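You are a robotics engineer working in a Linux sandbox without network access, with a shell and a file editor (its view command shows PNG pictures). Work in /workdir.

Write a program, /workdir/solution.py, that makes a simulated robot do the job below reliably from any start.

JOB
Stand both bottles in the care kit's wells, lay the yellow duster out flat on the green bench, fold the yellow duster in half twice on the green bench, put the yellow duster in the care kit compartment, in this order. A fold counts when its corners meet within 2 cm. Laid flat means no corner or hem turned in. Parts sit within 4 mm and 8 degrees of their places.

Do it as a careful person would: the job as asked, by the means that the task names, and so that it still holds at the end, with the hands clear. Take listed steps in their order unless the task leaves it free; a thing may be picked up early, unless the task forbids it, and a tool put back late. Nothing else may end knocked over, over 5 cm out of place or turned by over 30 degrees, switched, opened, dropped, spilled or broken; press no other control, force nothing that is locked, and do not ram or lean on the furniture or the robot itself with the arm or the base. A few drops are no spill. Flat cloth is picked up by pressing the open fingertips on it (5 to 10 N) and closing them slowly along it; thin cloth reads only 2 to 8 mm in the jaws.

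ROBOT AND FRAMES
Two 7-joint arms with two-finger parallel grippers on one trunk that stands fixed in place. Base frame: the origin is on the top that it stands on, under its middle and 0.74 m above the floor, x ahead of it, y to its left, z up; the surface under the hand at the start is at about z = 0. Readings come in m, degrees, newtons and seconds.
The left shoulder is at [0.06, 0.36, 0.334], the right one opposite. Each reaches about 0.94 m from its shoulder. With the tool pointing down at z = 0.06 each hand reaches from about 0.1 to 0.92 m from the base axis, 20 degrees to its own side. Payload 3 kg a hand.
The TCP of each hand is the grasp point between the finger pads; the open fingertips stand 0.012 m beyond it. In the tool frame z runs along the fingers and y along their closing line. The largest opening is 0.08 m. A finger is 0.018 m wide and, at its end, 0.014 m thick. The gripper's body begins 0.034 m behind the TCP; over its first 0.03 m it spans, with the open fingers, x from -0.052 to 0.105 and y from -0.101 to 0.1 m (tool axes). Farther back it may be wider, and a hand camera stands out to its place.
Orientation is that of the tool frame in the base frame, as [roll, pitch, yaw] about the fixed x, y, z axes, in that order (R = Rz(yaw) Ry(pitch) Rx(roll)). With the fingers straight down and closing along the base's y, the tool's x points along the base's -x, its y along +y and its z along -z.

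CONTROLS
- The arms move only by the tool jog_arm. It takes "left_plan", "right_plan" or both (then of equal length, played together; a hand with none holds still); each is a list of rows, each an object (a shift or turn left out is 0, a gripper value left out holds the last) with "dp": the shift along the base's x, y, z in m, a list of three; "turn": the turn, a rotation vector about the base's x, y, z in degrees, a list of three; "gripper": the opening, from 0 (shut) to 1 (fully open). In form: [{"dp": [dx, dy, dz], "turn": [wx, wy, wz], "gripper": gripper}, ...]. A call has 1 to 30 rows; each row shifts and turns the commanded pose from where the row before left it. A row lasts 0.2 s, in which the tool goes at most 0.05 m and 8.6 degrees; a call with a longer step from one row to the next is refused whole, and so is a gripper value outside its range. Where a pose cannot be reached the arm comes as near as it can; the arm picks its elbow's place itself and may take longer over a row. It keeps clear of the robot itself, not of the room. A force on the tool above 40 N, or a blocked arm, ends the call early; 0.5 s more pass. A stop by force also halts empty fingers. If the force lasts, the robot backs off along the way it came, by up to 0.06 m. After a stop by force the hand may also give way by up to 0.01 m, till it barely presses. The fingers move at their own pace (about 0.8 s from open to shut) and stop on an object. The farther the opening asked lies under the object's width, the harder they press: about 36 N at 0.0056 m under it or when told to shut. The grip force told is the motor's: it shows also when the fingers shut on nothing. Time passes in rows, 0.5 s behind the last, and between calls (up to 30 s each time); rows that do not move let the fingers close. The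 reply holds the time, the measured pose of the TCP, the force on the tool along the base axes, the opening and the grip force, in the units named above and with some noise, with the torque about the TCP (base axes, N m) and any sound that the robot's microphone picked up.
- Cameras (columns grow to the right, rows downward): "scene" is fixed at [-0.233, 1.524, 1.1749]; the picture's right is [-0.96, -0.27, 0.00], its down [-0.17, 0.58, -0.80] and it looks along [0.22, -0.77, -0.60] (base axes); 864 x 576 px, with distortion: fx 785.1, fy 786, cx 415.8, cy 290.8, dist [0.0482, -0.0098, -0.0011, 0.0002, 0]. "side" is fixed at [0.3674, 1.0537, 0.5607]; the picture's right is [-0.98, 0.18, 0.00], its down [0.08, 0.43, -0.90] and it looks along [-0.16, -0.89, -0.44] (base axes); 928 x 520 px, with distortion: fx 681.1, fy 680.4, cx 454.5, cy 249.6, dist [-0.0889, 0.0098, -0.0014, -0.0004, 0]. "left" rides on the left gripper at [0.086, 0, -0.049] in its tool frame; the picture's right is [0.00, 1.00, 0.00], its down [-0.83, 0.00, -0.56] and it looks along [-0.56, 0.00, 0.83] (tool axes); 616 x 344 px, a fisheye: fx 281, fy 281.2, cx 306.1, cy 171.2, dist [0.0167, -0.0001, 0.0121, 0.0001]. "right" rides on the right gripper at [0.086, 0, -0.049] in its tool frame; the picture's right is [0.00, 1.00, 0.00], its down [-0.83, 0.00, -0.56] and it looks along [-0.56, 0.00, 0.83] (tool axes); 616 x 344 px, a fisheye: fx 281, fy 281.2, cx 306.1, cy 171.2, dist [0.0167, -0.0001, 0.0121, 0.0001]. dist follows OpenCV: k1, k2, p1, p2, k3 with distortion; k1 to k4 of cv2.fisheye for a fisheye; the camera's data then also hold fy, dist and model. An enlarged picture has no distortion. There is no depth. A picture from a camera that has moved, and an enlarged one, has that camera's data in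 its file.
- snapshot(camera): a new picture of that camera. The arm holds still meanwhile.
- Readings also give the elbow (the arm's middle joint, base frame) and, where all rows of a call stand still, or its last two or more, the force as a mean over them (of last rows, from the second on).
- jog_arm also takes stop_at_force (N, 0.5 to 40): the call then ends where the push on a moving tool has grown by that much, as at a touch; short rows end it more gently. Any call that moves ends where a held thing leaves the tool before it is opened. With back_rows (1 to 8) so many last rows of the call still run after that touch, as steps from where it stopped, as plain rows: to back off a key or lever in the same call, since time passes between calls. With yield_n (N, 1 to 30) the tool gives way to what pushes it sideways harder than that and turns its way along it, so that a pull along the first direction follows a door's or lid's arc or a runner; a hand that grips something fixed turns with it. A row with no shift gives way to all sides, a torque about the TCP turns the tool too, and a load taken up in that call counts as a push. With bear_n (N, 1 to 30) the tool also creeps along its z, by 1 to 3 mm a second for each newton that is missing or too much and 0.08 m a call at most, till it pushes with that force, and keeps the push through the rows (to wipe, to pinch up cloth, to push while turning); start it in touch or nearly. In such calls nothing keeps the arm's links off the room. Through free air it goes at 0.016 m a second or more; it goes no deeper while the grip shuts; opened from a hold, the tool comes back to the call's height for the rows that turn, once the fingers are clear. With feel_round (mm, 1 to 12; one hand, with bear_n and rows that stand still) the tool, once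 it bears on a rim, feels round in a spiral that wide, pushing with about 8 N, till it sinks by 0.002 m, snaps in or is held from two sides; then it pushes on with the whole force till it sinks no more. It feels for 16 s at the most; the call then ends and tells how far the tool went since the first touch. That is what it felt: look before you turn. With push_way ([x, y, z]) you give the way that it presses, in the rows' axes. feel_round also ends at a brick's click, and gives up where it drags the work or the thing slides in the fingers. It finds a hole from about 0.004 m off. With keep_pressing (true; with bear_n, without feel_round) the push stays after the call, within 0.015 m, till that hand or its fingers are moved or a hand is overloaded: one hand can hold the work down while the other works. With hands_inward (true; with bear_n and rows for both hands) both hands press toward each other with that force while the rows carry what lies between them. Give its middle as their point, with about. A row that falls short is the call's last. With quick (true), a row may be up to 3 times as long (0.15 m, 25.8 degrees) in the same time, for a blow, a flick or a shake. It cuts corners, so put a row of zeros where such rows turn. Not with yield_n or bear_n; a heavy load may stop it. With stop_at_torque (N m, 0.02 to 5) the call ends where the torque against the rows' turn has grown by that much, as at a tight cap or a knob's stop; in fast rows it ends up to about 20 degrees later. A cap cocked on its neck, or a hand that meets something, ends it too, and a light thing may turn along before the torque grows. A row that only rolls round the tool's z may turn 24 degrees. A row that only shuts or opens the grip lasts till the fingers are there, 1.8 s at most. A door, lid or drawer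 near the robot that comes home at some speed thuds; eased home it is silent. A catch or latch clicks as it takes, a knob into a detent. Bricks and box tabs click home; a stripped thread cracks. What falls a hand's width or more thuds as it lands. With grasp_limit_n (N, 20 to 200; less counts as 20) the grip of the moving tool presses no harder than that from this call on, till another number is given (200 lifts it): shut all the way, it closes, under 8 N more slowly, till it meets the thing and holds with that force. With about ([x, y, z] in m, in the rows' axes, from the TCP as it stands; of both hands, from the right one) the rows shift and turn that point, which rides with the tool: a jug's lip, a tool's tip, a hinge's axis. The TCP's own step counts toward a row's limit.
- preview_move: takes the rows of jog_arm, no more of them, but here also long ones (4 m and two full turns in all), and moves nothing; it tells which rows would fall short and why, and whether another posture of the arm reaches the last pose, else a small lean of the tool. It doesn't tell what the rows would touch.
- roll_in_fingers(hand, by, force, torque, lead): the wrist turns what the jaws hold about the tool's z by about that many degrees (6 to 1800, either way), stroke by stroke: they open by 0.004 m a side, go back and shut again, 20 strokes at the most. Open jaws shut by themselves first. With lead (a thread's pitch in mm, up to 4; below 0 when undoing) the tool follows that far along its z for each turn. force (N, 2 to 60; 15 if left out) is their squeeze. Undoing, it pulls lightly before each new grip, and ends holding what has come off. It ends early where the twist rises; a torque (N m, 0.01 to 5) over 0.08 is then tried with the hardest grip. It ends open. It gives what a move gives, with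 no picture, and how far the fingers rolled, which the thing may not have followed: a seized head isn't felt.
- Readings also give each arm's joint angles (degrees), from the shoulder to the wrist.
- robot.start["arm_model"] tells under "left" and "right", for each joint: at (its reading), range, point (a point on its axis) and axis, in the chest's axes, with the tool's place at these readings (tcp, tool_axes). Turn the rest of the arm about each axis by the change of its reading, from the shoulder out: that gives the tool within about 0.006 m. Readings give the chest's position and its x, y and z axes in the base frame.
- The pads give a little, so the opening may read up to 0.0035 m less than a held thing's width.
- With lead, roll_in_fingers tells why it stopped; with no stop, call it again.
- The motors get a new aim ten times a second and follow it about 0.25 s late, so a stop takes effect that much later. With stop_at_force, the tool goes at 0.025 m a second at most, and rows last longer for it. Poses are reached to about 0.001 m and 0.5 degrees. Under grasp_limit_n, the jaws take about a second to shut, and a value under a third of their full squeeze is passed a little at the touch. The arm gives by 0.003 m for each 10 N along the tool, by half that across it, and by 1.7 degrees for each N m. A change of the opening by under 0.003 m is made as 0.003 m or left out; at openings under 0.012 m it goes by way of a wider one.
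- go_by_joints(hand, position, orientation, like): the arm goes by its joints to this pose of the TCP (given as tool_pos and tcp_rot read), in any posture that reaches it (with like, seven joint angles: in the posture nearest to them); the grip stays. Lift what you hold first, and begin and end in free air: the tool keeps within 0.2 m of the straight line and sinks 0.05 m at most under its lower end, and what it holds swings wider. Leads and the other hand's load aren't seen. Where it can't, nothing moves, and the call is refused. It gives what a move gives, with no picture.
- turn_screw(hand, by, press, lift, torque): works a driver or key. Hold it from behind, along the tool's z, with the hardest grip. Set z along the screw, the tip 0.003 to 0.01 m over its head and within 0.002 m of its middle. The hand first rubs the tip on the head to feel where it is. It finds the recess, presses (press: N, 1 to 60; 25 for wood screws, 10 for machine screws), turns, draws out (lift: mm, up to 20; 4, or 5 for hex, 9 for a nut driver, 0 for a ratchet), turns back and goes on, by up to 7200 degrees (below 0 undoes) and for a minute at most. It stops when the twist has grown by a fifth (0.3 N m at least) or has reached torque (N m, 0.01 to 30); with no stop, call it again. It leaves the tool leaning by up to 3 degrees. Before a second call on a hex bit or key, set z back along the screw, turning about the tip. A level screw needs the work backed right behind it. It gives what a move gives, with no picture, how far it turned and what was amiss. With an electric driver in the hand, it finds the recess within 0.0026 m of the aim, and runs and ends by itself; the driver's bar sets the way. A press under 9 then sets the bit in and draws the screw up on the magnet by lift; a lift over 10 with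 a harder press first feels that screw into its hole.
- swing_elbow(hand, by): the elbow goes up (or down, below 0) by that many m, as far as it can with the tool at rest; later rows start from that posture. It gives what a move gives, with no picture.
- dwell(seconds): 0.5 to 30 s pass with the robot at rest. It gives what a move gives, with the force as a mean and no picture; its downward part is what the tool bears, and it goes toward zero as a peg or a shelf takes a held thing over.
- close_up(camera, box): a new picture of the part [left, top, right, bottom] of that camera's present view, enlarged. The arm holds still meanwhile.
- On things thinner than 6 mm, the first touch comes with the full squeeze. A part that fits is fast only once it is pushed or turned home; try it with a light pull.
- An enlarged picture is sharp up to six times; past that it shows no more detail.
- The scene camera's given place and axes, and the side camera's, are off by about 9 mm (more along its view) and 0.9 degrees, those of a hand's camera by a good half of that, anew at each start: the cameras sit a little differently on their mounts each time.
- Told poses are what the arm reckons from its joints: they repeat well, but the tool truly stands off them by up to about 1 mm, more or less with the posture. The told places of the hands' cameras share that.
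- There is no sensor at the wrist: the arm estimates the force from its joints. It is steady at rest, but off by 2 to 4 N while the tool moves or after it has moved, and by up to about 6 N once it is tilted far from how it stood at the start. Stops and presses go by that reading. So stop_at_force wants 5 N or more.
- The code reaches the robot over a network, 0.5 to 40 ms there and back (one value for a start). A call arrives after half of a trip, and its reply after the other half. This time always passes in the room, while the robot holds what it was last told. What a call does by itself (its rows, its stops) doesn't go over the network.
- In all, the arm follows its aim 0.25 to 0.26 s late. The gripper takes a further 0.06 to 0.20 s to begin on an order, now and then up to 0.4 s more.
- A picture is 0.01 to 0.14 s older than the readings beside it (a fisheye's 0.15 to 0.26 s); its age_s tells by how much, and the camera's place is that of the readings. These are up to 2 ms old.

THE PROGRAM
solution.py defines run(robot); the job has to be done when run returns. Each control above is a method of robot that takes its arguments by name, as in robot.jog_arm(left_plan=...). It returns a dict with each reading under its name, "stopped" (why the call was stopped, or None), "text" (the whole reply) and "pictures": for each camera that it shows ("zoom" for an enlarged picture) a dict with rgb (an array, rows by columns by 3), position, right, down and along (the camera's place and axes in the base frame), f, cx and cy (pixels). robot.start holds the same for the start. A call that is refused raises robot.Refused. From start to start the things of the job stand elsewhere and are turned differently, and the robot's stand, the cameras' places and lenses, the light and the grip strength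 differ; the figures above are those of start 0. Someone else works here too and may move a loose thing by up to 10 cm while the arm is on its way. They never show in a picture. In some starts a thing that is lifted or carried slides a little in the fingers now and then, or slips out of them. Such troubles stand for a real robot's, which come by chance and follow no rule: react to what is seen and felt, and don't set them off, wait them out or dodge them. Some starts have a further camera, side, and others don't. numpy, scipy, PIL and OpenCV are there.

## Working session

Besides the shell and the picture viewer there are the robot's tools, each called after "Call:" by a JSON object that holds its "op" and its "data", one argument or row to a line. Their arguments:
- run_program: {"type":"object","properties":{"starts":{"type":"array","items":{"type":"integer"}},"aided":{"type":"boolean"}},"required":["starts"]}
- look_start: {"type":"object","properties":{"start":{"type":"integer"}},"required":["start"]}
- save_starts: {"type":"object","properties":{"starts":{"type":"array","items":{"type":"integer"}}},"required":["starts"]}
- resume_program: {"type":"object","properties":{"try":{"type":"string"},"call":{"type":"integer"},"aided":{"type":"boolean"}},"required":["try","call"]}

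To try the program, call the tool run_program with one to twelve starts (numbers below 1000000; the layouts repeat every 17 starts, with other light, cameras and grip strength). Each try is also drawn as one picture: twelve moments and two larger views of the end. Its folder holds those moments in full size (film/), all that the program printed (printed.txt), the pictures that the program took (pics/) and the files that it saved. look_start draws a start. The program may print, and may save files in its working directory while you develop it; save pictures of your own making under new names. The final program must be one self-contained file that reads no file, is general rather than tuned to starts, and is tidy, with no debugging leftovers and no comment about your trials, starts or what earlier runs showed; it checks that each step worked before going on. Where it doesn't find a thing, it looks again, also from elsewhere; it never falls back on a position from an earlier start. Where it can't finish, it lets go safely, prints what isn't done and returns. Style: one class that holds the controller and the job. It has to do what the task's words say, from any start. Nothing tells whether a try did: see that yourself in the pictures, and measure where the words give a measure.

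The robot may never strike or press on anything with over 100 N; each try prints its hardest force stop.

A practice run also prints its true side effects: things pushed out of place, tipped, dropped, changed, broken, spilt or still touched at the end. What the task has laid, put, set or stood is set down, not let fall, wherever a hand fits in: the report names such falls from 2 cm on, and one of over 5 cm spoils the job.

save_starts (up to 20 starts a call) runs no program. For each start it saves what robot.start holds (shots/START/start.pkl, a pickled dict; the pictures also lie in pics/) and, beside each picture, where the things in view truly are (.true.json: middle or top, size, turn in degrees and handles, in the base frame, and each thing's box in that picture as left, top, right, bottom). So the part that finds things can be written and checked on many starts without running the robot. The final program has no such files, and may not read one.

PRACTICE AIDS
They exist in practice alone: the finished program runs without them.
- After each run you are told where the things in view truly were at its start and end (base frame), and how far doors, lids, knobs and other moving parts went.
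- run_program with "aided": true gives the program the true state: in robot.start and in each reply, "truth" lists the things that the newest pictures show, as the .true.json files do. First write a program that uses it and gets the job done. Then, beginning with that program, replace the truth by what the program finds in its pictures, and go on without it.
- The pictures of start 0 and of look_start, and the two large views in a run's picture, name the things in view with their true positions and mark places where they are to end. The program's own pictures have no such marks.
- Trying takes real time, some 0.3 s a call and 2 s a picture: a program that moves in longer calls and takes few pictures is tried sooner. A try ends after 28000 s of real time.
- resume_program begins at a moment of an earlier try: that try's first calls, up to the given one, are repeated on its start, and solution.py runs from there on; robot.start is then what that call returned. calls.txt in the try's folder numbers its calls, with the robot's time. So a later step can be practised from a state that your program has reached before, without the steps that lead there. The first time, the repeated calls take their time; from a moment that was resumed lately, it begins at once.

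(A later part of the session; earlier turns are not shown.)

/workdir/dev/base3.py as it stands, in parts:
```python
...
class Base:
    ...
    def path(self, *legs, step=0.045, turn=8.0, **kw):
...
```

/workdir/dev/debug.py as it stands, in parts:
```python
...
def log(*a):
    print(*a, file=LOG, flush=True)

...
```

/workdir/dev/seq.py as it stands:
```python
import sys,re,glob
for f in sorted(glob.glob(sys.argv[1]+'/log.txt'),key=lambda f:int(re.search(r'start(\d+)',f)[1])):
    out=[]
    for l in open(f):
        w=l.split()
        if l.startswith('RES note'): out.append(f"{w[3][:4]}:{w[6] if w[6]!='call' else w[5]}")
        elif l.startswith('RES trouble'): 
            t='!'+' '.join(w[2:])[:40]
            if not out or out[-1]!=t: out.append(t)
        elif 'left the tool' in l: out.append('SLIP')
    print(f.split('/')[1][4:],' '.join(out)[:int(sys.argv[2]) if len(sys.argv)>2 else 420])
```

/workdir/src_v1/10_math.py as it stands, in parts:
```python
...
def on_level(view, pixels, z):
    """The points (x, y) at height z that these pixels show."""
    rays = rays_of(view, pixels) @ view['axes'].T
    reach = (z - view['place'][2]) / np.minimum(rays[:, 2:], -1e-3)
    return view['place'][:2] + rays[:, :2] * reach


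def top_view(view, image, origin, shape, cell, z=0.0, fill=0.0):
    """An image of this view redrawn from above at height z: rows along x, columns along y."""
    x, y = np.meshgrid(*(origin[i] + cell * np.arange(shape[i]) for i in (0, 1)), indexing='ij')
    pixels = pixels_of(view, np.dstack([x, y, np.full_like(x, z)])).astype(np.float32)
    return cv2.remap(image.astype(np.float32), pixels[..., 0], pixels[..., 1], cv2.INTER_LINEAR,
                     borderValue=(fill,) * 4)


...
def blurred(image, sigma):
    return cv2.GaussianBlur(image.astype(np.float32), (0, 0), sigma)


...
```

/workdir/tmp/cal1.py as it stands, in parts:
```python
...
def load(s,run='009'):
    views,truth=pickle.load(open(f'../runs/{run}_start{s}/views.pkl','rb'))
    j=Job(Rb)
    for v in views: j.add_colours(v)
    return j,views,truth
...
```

```bash
cd /workdir; cat dev/debug.py dev/e_fold.py dev/e_study.py dev/mkstate.py dev/build.sh dev/lg.py dev/mont.py; ls runs; ls runs/018_start13 | head -80
```

```text
# ======================= development only =======================
import time, pickle
np.set_printoptions(precision=3, suppress=True, linewidth=220)
LOG = open('log.txt', 'w')
def log(*a):
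    print(*a, file=LOG, flush=True)

class TimeUp(Exception): pass
class Spy:
    def __init__(self, robot):
        self.last = 0; self.r = robot; self.start = robot.start; self.Refused = robot.Refused
        self.t0 = time.time(); self.n = 0; self.truth = {}; self.note(robot.start)
        self.id = STARTS.get(tuple(robot.start['left_tool_pos']), -1)
    def note(self, s):
        for t in s.get('truth') or []:
            was = self.truth.get(t['name'])
            if was and 'duster' not in t['name'] and 'centre' in t and np.linalg.norm(np.subtract(t['centre'], was['centre'])) > 0.003:
                log('RES MOVED', t['name'], was['centre'], t['centre'], t.get('tilt'))
            self.truth[t['name']] = t
            if t['name'] == 'yellow duster' and t['own_corners'] != getattr(self, 'last', 0) and s.get('pictures'):
                self.last = t['own_corners']
                C = np.array(t['own_corners'])
                log('   truth', t['own_corners'], 'open', t['lies_open'], 'top', t['top_z'], 'sides', np.linalg.norm(C - np.roll(C, -1, 0), axis=1))
    def __getattr__(self, name):
        f = getattr(self.r, name)
        def call(**kw):
            s = f(**kw); self.n += 1
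            head = f"  #{self.n} {name} rt={time.time()-self.t0:.0f} t={s.get('clock')}"
            if name == 'jog_arm':
                extra = [l for l in s['text'].split('\n') if not l.startswith(('clock', 'left_', 'right_', 'chest', 'left joints', 'right joints', 'stop'))]
                for h in HANDS:
                    if h + '_plan' in kw:
                        head += f" | {h[0]}{len(kw[h+'_plan'])} {s[h+'_tool_pos']} F={s[h+'_wrist_force']} o={s[h+'_opening']} g={s[h+'_finger_force']}"
                if s['stopped'] or extra: head += f"\n  !! {s['stopped']} {extra} q={s['left_joint angles']} {s['right_joint angles']}"
            log(head); self.note(s)
            return s
        return call

LIMIT = 1700
def note(self, what, poses=None, cost=0):
    duster = self.duster
    if time.time() - self.robot.t0 > LIMIT and what in ('hang', 'tips', 'hem', 'corners', 'frame'): raise TimeUp
    self.count = getattr(self, 'count', 0) + 1
    v = duster['view']; mid = duster['middle']; cell = 0.001; o = mid - 0.24
    im = np.clip(top_view(v, v['rgb'], o, (480, 480), cell, 0.002), 0, 255).astype(np.uint8)[..., ::-1].copy()
    px = lambda p: tuple(int(round(t)) for t in ((np.asarray(p)[:2] - o) / cell)[::-1])
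    T = self.robot.truth.get('yellow duster')
    if T:
        for c in T['own_corners']: cv2.circle(im, px(c), 5, (0, 0, 255), 1, cv2.LINE_AA)
    for h, p in (poses or {}).items():
        u = heading(p[3] + 90) * p[6] / 2
        cv2.line(im, px(p[:2] - u), px(p[:2] + u), (255, 0, 0) if h == LEFT else (255, 0, 255), 2, cv2.LINE_AA)
    cv2.putText(im, f"{self.robot.id}.{self.count} {what} a={duster['area']:.2f} T={T['lies_open'] if T else '-'}", (3, 470), 0, 0.8, (255, 255, 255), 2, cv2.LINE_AA)
    cv2.imwrite(f'n{self.count:02d}.jpg', im)
    log('RES note', self.count, what, round(cost, 1), round(duster['area'], 3), T['lies_open'] if T else '', 'call', self.robot.n, 'rt', round(time.time() - self.robot.t0))
    keep = {k: v[k] for k in v if k not in ('red', 'blue', 'light', 'bench', 'yellow', 'smooth')}
    pickle.dump(dict(view=keep, truth=T, kit=self.kit, bottles=self.bottles, walls=self.walls, room=None if self.room is None else self.room.astype(np.float16), err=self.camera_error, bench=self.bench_colour, aim=self.aim, call=self.robot.n), open(f'n{self.count:02d}.pkl', 'wb'))
Job.note = note

def peek(j, tag, forward, save=True):
    if not getattr(j, 'peeking', False): return
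    j.move({h: j.aim[h] for h in HANDS}, {'rows': 1})
    j.peeks = getattr(j, 'peeks', 0) + 1
    out = []
    for h in HANDS:
        p = j.measured(h)
        if p[2] > 0.299 and j.rests(h): continue
        v = j.picture(h, p[:3] - [0, 0, 0.012], 280)
        if save: cv2.imwrite(f'p{j.peeks:03d}{h[0]}_{tag}.jpg', cv2.resize(v['rgb'][..., ::-1], (480, round(480 * v['rgb'].shape[0] / v['rgb'].shape[1])), interpolation=cv2.INTER_AREA))
        C = np.array(j.robot.truth['yellow duster']['own_corners'])
        text = h[0] + f" o={j.state[h+'_opening']}"
        for k in range(4):
            d = C[k] - p[:3]
            if np.linalg.norm(d) < 0.1: text += f" c{k}({1000*d[:2]@forward:.0f},{1000*d[:2]@across(forward):.0f},{1000*d[2]+12:.0f})"
        out.append(text)
    log('RES peek', j.peeks, tag, ' | '.join(out))
Job.peek = peek

def report(j, what, variant=''):
    C = np.array(j.robot.truth['yellow duster']['own_corners'])
    D = np.linalg.norm(C[:, None] - C, axis=2) * 1000
    log('RES RESULT', what, variant, 'd01 d23 d12 d30 d02 d13', np.round([D[0, 1], D[2, 3], D[1, 2], D[3, 0], D[0, 2], D[1, 3]]), j.duster['size'], round(j.duster['fill'], 2))
    j.note(what)
    return C
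import random
def finish(j, d, rng):
    j.V = V = dict(delta=(rng.choice([0, 0.005, 0.01]), rng.choice([0, 0.005])), w=(0.044, rng.choice([0.044, 0.056]), rng.choice([0.05, 0.06])), side=rng.choice([0.018, 0.028]), mode=rng.choice(['corner', 'edge']))
    log('RES V', V)
    j.peeking = True
    j.fold(d, (90, 270), 1, [0.01] * 4); d = j.see_duster(); C = report(j, 'F1', V['delta'][0])[:, :2]
    D = np.sort(np.linalg.norm(C[:, None] - C, axis=2), axis=1)[:, 1]
    if not (0.11 < d['size'][0] < 0.2 and d['size'][1] > 0.25) or D.max() > 0.03: return False
    asides = []
    for k, p in enumerate(d['frame']):
        near = C[np.linalg.norm(C - p, axis=1) < 0.06]
        short = min((d['frame'][(k + 1) % 4] - p, d['frame'][k - 1] - p), key=np.linalg.norm)
        asides.append(V['side'] if not len(near) else 0.011 + ((near - p) @ unit(short)).max())
    j.fold(d, (0, 180), 2, asides); d = j.see_duster(); C = report(j, 'F2', (V['delta'][1], V['w'][1], V['side']))
    if not d['size'][1] < 0.21 or np.ptp(C[:, :2], axis=0).max() > 0.04: return False
    j.put_away(d, int(np.argmin(np.linalg.norm(d['frame'] - C[:, :2].mean(axis=0), axis=1))), V['mode'])
    d = j.see_duster(); report(j, 'PUT', (V['mode'], V['w'][2]))
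    return True

def run(robot):
    j = Job(Spy(robot))
    rng = random.Random(j.robot.id + 200)
    j.survey()
    for name in BOTTLES:
        try: j.stow_bottle(name)
        except Trouble as t: log('RES trouble', t)
    while time.time() - j.robot.t0 < LIMIT:
        try:
            j.peeking = False
            d = j.lay_flat()
            j.note('FLAT')
            if finish(j, d, rng): break
        except TimeUp:
            break
        except Trouble as t:
            log('RES trouble', t)
            j.drop_cloth()
            j.raise_elbows()

def stereo(j, tag):
    base = j.aim[LEFT].copy(); out = []
    for dy, dz, w in ((0, 0, 310), (-0.1, 0, 310), (0.1, 0, 310), (0.1, -0.12, 330), (-0.1, -0.12, 330)):
        j.move({LEFT: base + [0, dy, dz, 0, 0, 0, 0]}, {'rows': 1})
        v = j.picture(LEFT, raised(j.duster_place, 0.0), w)
        out.append({k: v[k] for k in v if k not in ('red', 'blue', 'light', 'bench', 'yellow', 'smooth')})
    j.move({LEFT: base})
    pickle.dump(dict(views=out, truth=j.robot.truth['yellow duster'], bench=j.bench_colour), open(f's_{tag}.pkl', 'wb'))

def run(robot):
    j = resumed(robot); j.peeking = True
    j.V = V = dict(delta=(0.0, 0.0), pull=0.02, w=(0.044, 0.056, 0.056), side=0.024)
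    d = j.see_duster(); stereo(j, 'flat')
    j.fold(d, (90, 270), 1, [0.01] * 4); d = j.see_duster(); C = report(j, 'F1')[:, :2]; stereo(j, 'f1')
    asides = []
    for k, p in enumerate(d['frame']):
        near = C[np.linalg.norm(C - p, axis=1) < 0.07]
        short = min((d['frame'][(k + 1) % 4] - p, d['frame'][k - 1] - p), key=np.linalg.norm)
        asides.append(V['side'] if not len(near) else min(0.011 + ((near - p) @ unit(short)).max(), 0.035))
    j.fold(d, (0, 180), 2, asides); d = j.see_duster(); report(j, 'F2'); stereo(j, 'f2')
    j.hang_out(j.tip_spot(d, d['frame'][0])); d = j.see_duster(); report(j, 'hang'); stereo(j, 'hang')
# mkstate.py runs/013_start13/n09.pkl -> dev/state.py
import sys,pickle,zlib,base64,numpy as np
f=sys.argv[1]; d=pickle.load(open(f,'rb')); sid=int(f.split('start')[1].split('/')[0])
st=pickle.load(open(f'/workdir/shots/{sid}/start.pkl','rb'))
cams={h:{k:(v if k!='rgb' else v.shape) for k,v in st['pictures'][h].items()} for h in ('left','right')}
S=dict(kit=d['kit'],bottles=d['bottles'],walls=d['walls'],free=np.packbits(d['room']>0),err=d['err'],bench=d['bench'],aim=d['aim'],cams=cams,id=sid,truth=d['truth'])
b=base64.b64encode(zlib.compress(pickle.dumps(S))).decode()
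open('/workdir/dev/state.py','w').write(f'''
def resumed(robot):
    import zlib, base64
    S = pickle.loads(zlib.decompress(base64.b64decode("{b}")))
    spy = Spy(robot); spy.id = S['id']
    spy.start = dict(robot.start, pictures={{h: dict(c, rgb=np.zeros(c['rgb'], np.uint8)) for h, c in S['cams'].items()}})
    j = Job(spy)
    j.kit, j.bottles, j.walls, j.camera_error, j.bench_colour, j.aim = S['kit'], S['bottles'], S['walls'], S['err'], S['bench'], S['aim']
    j.free = np.unpackbits(S['free'])[:450 * 800].reshape(450, 800) > 0
    j.room = cv2.distanceTransform(j.free.astype(np.uint8), cv2.DIST_L2, 5) * MAP_CELL
    j.duster_place = np.mean(S['truth']['own_corners'], axis=0)[:2]
    return j
''')
print('call',d['call'],len(b))
#!/bin/bash
# build.sh [experiment.py ...]
cd /workdir
if [ -z "$1" ]; then cat src/*.py > solution.py; else cat $(ls src/*.py | grep -v 99_) dev/starts.py dev/debug.py "$@" > solution.py; fi
python3 -c "import ast;ast.parse(open('solution.py').read())" && wc -l solution.py
import sys,re,glob
pat=sys.argv[2] if len(sys.argv)>2 else 'RES|!!'
for f in sorted(glob.glob(sys.argv[1]+'/log.txt')):
    print('===',f.split('/')[1])
    for l in open(f):
        if 'changed by as much' in l: continue
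        if re.search(pat,l):
            l=l.rstrip().replace('; the commanded pose is now the measured one','').replace(' (the readings are from after the stop)','').replace('out of reach, approached as far as the arm can','OOR').replace('the force on the tool passed its limit at','F>').replace('array','').replace('stopped in ','')
            l=re.sub(r'\s+',' ',l)
            print(l[:int(sys.argv[3]) if len(sys.argv)>3 else 220])
import sys, glob, cv2, numpy as np, os
def mont(files, out='/workdir/tmp/a.png', cols=3, w=520, h=None, labels=None):
    ims = []
    for i, f in enumerate(files):
        im = cv2.imread(f) if isinstance(f, str) else f
        s = w / im.shape[1]
        if h: s = min(s, h / im.shape[0])
        im = cv2.resize(im, None, fx=s, fy=s, interpolation=cv2.INTER_AREA if s < 1 else cv2.INTER_CUBIC)
        lab = labels[i] if labels else ((f.split('/')[-3] if 'runs' in f and f.count('/') >= 3 else f.split('/')[-2])[-12:] + ' ' + os.path.basename(f)[:-4] if isinstance(f, str) else '')
        cv2.putText(im, lab, (3, 14), 0, 0.45, (255, 255, 255), 1, cv2.LINE_AA)
        ims.append(im)
    rows = []
    for i in range(0, len(ims), cols):
        r = ims[i:i + cols]; H = max(m.shape[0] for m in r)
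        row = np.zeros((H, w * cols, 3), np.uint8)
        for j, m in enumerate(r): row[:m.shape[0], j * w:j * w + m.shape[1]] = m[:, :w]
        rows.append(row)
    cv2.imwrite(out, np.vstack(rows))
if __name__ == '__main__':
    a = sys.argv[1:]
    cols, w = int(a[0]), int(a[1])
    mont([f for g in a[2:] for f in sorted(glob.glob(g))], cols=cols, w=w, h=w)
002_start0
003_start0
003_start10
003_start13
003_start5
004_start0
004_start13
004_start3
004_start4
004_start5
004_start6
004_start8
004_start9
005_start13
006_start13
007_start13
008_start13
009_start0
009_start1
009_start12
009_start15
009_start2
009_start3
009_start4
009_start5
009_start6
009_start7
009_start8
009_start9
010_start0
010_start11
010_start13
010_start14
010_start15
010_start16
010_start3
010_start4
010_start5
010_start6
010_start8
010_start9
011_start0
011_start1
011_start11
011_start14
011_start15
011_start2
011_start3
011_start4
011_start5
011_start6
011_start7
011_start9
012_start0
012_start1
012_start11
012_start12
012_start14
012_start2
012_start3
012_start4
012_start5
012_start6
012_start7
012_start9
013_start0
013_start1
013_start11
013_start13
013_start14
013_start2
013_start3
013_start4
013_start5
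013_start6
013_start7
013_start9
014_start13
015_start13
016_start13
017_start0
017_start1
017_start10
017_start11
017_start12
017_start15
017_start16
017_start3
017_start4
017_start5
017_start6
017_start8
018_start13
calls.txt
film
film.png
log.txt
n01.jpg
n01.pkl
n02.jpg
n02.pkl
n03.jpg
n03.pkl
n04.jpg
n04.pkl
n05.jpg
n05.pkl
n06.jpg
n06.pkl
p001l_pinched.jpg
p001r_pinched.jpg
p002l_trailed.jpg
p002r_trailed.jpg
p003l_dragged.jpg
p003r_dragged.jpg
p004l_opened.jpg
p004r_opened.jpg
p005l_pinched.jpg
p005r_pinched.jpg
p006l_trailed.jpg
p006r_trailed.jpg
p007l_dragged.jpg
p007r_dragged.jpg
p008l_opened.jpg
p008r_opened.jpg
pics
printed.txt
s_f1.pkl
s_f2.pkl
s_flat.pkl
s_hang.pkl
solution.py
```

```bash
cd /workdir; cat tmp/off.py; cat > tmp/st.py <<'E'
import sys,pickle,time
sys.path.insert(0,'/workdir')
exec(open('/workdir/src/00_head.py').read()+open('/workdir/src/10_math.py').read())
def sweep(views, mid, half=0.2, cell=0.001, zs=np.arange(-0.004,0.0301,0.001), win=3.0, hp=2.0):
    o=mid-half; n=int(2*half/cell); S=[]
    G=[np.log(v['rgb'].astype(np.float32)[...,:2].mean(2)+4) for v in views]
    G=[blurred(g,0.6)-blurred(g,hp) for g in G]
    G=[g/np.sqrt(blurred(g*g,3)+1e-5) for g in G]
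    for z in zs:
        T=[top_view(v,g,o,(n,n),cell,z) for v,g in zip(views,G)]
        s=0;k=0
        for a,b in itertools.combinations(range(len(T)),2):
            s=s+T[a]*T[b];k+=1
        S.append(blurred(s/k,win))
    S=np.array(S); i=np.clip(S.argmax(0),1,len(zs)-2)
    a,b,c=(np.take_along_axis(S,(i+k)[None],0)[0] for k in(-1,0,1))
    h=zs[i]+(zs[1]-zs[0])*np.clip(0.5*(a-c)/np.minimum(a-2*b+c,-1e-6),-1,1)
    return h,b,o
if __name__=='__main__':
    rows=[]
    for tag in ('flat','f1','f2','hang'):
        d=pickle.load(open(f'runs/018_start13/s_{tag}.pkl','rb'))
        C=np.array(d['truth']['own_corners']); 
        V=d['views']
        yellow=(V[0]['rgb'][...,2].astype(float)<0.5*V[0]['rgb'][...,0])
        mid=on_level(V[0],[[V[0]['rgb'].shape[1]/2,V[0]['rgb'].shape[0]/2]],0)[0]
        print(tag,C,mid,[v['place'] for v in V])
        row=[]
        for sel in ((1,2),(0,1,2),(3,4)):
            t=time.time();h,b,o=sweep([V[i] for i in sel],mid); print(time.time()-t, np.median(b))
            im=cv2.applyColorMap(np.clip((h+0.002)/0.02*255,0,255).astype(np.uint8),cv2.COLORMAP_TURBO)
            row.append(im)
        row.insert(0,np.clip(top_view(V[0],V[0]['rgb'],o,(400,400),0.001,0.002),0,255).astype(np.uint8)[...,::-1])
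        rows.append(np.hstack(row))
    cv2.imwrite('tmp/a.png',np.vstack(rows))
E
python3 tmp/st.py
```

```text
import sys,os,pickle,glob,time,numpy as np,cv2
os.chdir('/workdir/tmp'); sys.path[:0]=['/workdir','/workdir/dev']
import solution; from solution import *
from fake import Fake
from mont import mont
def loadn(f):
    d=pickle.load(open(f,'rb')); sid=int(f.split('start')[1].split('/')[0])
    st=pickle.load(open(f'/workdir/shots/{sid if sid<20 else 0}/start.pkl','rb'))
    j=Job(Spy(Fake(st))); j.trailing=None
    j.kit,j.bottles,j.walls,j.room,j.camera_error,j.bench_colour=d['kit'],d['bottles'],d['walls'],d['room'].astype(np.float32),d['err'],d['bench']
    j.robot.truth['yellow duster']=d['truth']
    v=d['view']; j.add_colours(v); v['smooth'][v['hidden'],3]=0
    m=j.cloth_mask(v,0.001); o=max(cv2.findContours(m,cv2.RETR_EXTERNAL,cv2.CHAIN_APPROX_NONE)[0],key=len); o=MAP_ORIGIN+0.001*o[:,0,::-1]
    j.duster=j.described(v,o)
    j.aim={h:j.resting(h) for h in HANDS}
    for h in HANDS:
        j.robot.r.s[h+'_tool_pos']=j.aim[h][:3].tolist(); j.robot.r.s[h+'_tcp_rot']=rotation_of(j.aim[h]).as_euler('xyz',degrees=True).tolist()
    j.raise_elbows=lambda:None; j.duster_place=j.duster['middle']
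    return j,j.duster,d
flat [[ 0.556  0.219  0.001]
 [ 0.239  0.219  0.001]
 [ 0.239 -0.094  0.003]
 [ 0.546 -0.091  0.001]] [0.37831898 0.05885161] [array([0.37945216, 0.06129849, 0.46743367]), array([ 0.37945134, -0.03869766,  0.46743367]), array([0.37893514, 0.16209958, 0.46753146]), array([0.37924179, 0.16159312, 0.34783104]), array([ 0.37903638, -0.03871685,  0.34732747])]
0.6125903129577637 0.18421906
0.581732988357544 0.2173484
0.44390320777893066 0.25766087
f1 [[ 0.546 -0.054  0.001]
 [ 0.234 -0.057  0.001]
 [ 0.234 -0.051  0.003]
 [ 0.545 -0.049  0.003]] [0.36458175 0.01808693] [array([0.37350889, 0.03430592, 0.46553038]), array([ 0.37360775, -0.06599863,  0.46512954]), array([0.37360956, 0.13451065, 0.4649311 ]), array([0.37391324, 0.13450599, 0.34553104]), array([ 0.37410772, -0.06489473,  0.34512978])]
0.43320751190185547 0.25860608
0.6525540351867676 0.18682137
0.420255184173584 0.22145909
f2 [[ 0.472 -0.038  0.001]
 [ 0.439  0.021  0.001]
 [ 0.437 -0.008  0.001]
 [ 0.475 -0.027  0.003]] [0.40542565 0.05541003] [array([0.37850484, 0.03730323, 0.46502986]), array([ 0.37829977, -0.06249546,  0.46512919]), array([0.37840007, 0.13741239, 0.46533098]), array([0.37860712, 0.13730577, 0.34523022]), array([ 0.37880302, -0.06129416,  0.34512938])]
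0.40837574005126953 0.22000259
0.6399455070495605 0.1509879
0.42287564277648926 0.20900068
hang [[0.441 0.28  0.023]
 [0.45  0.288 0.017]
 [0.401 0.3   0.024]
 [0.471 0.281 0.028]] [0.34627178 0.45669845] [array([0.38443548, 0.15841097, 0.4657344 ]), array([0.38373381, 0.05961296, 0.46543425]), array([0.38403287, 0.25991229, 0.46523412]), array([0.38443893, 0.2595109 , 0.34563491]), array([0.38393498, 0.05920712, 0.34583353])]
0.4380331039428711 0.27959406
0.6284756660461426 0.30101362
0.4363746643066406 0.18550031
```

View /workdir/tmp/a.png

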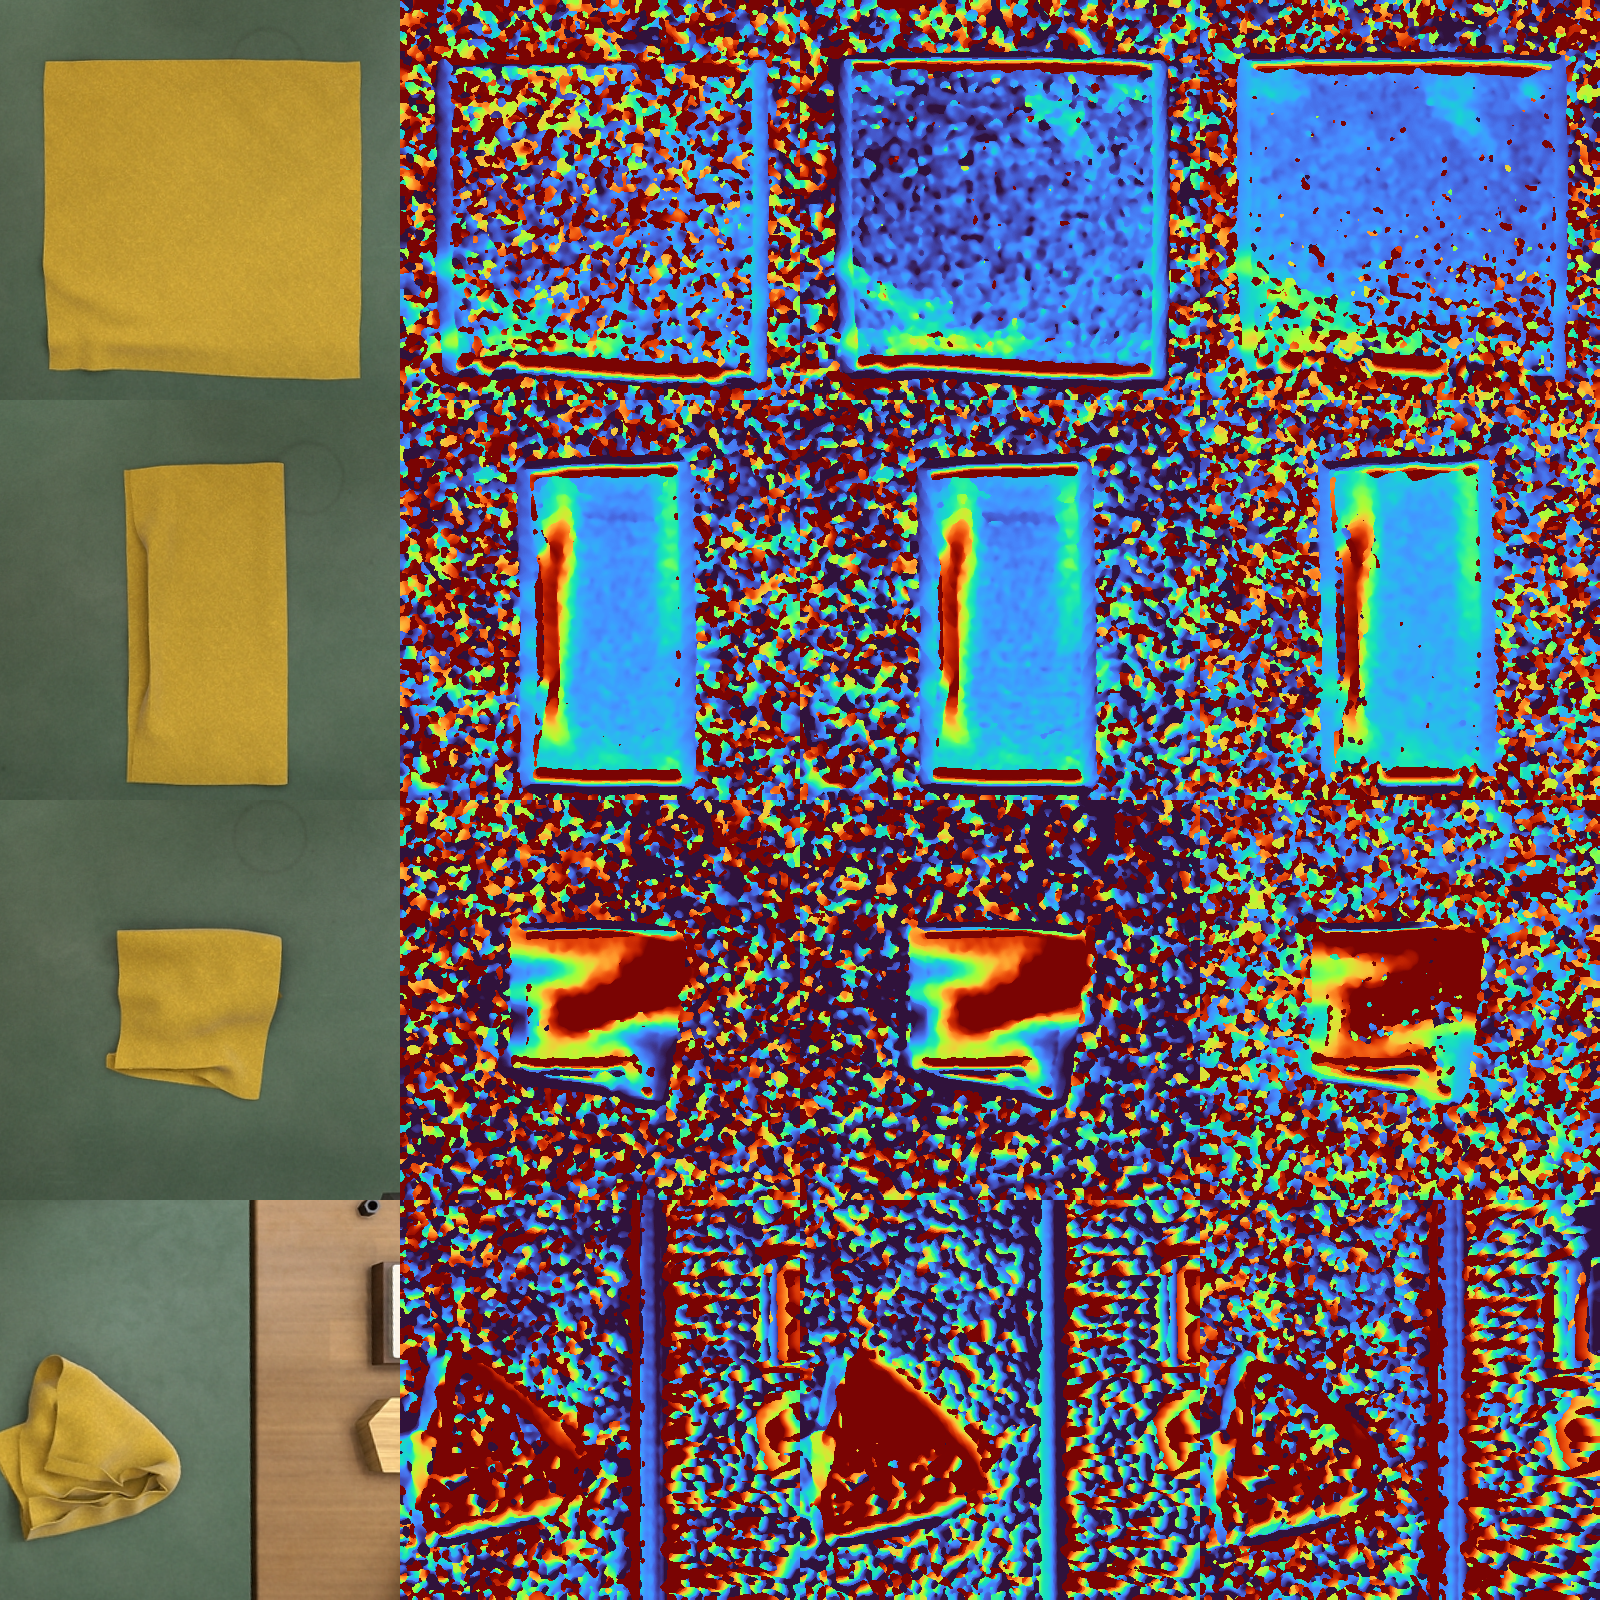

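```bash
cd /workdir; python3 dev/seq.py 'runs/017_start*'; python3 dev/mont.py 8 240 'runs/017_start*/n0[1-4].jpg'
```

```text
start0 hang:0.15 tips:0.24 hem:0.31 hem:0.62 hang:0.51 tips:0.3 hang:0.42 tips:0.32 hem:0.49 hang:0.47 tips:0.28 hem:0.41 hang:0.46 tips:0.3 hang:0.39 tips:0.28 hang:0.43 tips:0.34 hang:0.5 tips:0.25
start1 SLIP hang:0.18 hem:0.33 !the arms are in each other's way
start3 hang:0.16 tips:0.27 hem:0.53 corn:0.75 SLIP !a move fell short: out of reach hang:0.34 tips:0.46 hang:0.46 tips:0.32 hem:0.47 !a move fell short: out of reach hang:0.24 tips:0.32 hem:0.39 hang:0.17 tips:0.23 hang:0.37 tips:0.24 hang:0.38 tips:0.23 hang:0.45
start4 hang:0.17 tips:0.25 hang:0.3 tips:0.24 hem:0.29 hem:0.5 fram:0.87 fram:0.78 corn:0.75 fram:0.71 fram:0.72 fram:0.73 hem:0.71 !a move fell short: out of reach hem:0.71 !a move fell short: out of reach hem:0.71 !a move fell short: out of reach hem:0.71 !a move fell short: out of reach hem:0.71 !a move fell short: out of reach hem:0.71 !a move fell short: out of reach hem:0.71 !a move fell short: out of reach hem:0.71 !
start5 SLIP SLIP !the white polish bottle is not in its we hang:0.15 tips:0.3 hem:0.43 hang:0.17 tips:0.27 hem:0.31 hang:0.37 tips:0.26 hem:0.33 corn:0.63 hang:0.22 tips:0.25 hem:0.5 !a move fell short: out of reach hang:0.27 tips:0.22 hem:0.58
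start6 SLIP SLIP hang:0.17 tips:0.25 hem:0.38 corn:0.89 FLAT:0.98 fold:0.98 F1:0.47 corn:0.47 hem:0.53 SLIP hem:0.57 hem:0.53 corn:0.57 hang:0.26 tips:0.26 hang:0.25 tips:0.28 hem:0.3
start8 hang:0.18 tips:0.37 corn:0.49 corn:0.92 corn:0.9 corn:0.95 FLAT:1.0 fold:1.0 F1:0.45 corn:0.45 corn:0.53 hang:0.19 tips:0.31 hem:0.27 hem:0.29 !a move fell short: out of reach hem:0.29 !a move fell short: out of reach hem:0.29 !a move fell short: out of reach hem:0.29 hang:0.28 tips:0.27
start10 hang:0.18 tips:0.3 hem:0.42 hang:0.28 tips:0.46 hem:0.46 hem:0.42 hang:0.45 tips:0.45 hem:0.43 hang:0.25 tips:0.28 hang:0.26 tips:0.32 hang:0.36 tips:0.36 hang:0.4 tips:0.26 hem:0.44
start11 hang:0.17 hem:0.4 hang:0.39 tips:0.31 hem:0.38 fram:0.9 corn:0.87 fram:0.9 corn:0.95 fram:0.89 corn:0.86 corn:0.99 FLAT:0.97 fold:0.97 F1:0.46 corn:0.46
start12 SLIP SLIP SLIP !the white polish bottle is not in its we hang:0.16 tips:0.26 hang:0.28 tips:0.3 hem:0.52 hem:0.5 hang:0.22 tips:0.36 hem:0.33 hang:0.23 hang:0.2 tips:0.24 hang:0.5 tips:0.27 hem:0.48 hem:0.23 hem:0.45
start15 hang:0.19 hang:0.2 tips:0.24 hem:0.47 fram:0.75 hem:0.77 corn:0.8 hem:0.87 hem:0.75 hem:0.79 fram:0.8 corn:0.82 fram:0.84 fram:0.83 fram:0.71 corn:0.7
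start16 hang:0.16 tips:0.28 hem:0.43 hang:0.22 tips:0.37 hang:0.38 tips:0.25 hem:0.49 corn:0.83 corn:0.96 fram:0.96 corn:0.95 FLAT:1.0 fold:1.0 F1:0.49 corn:0.49 corn:0.55 hem:0.53
```

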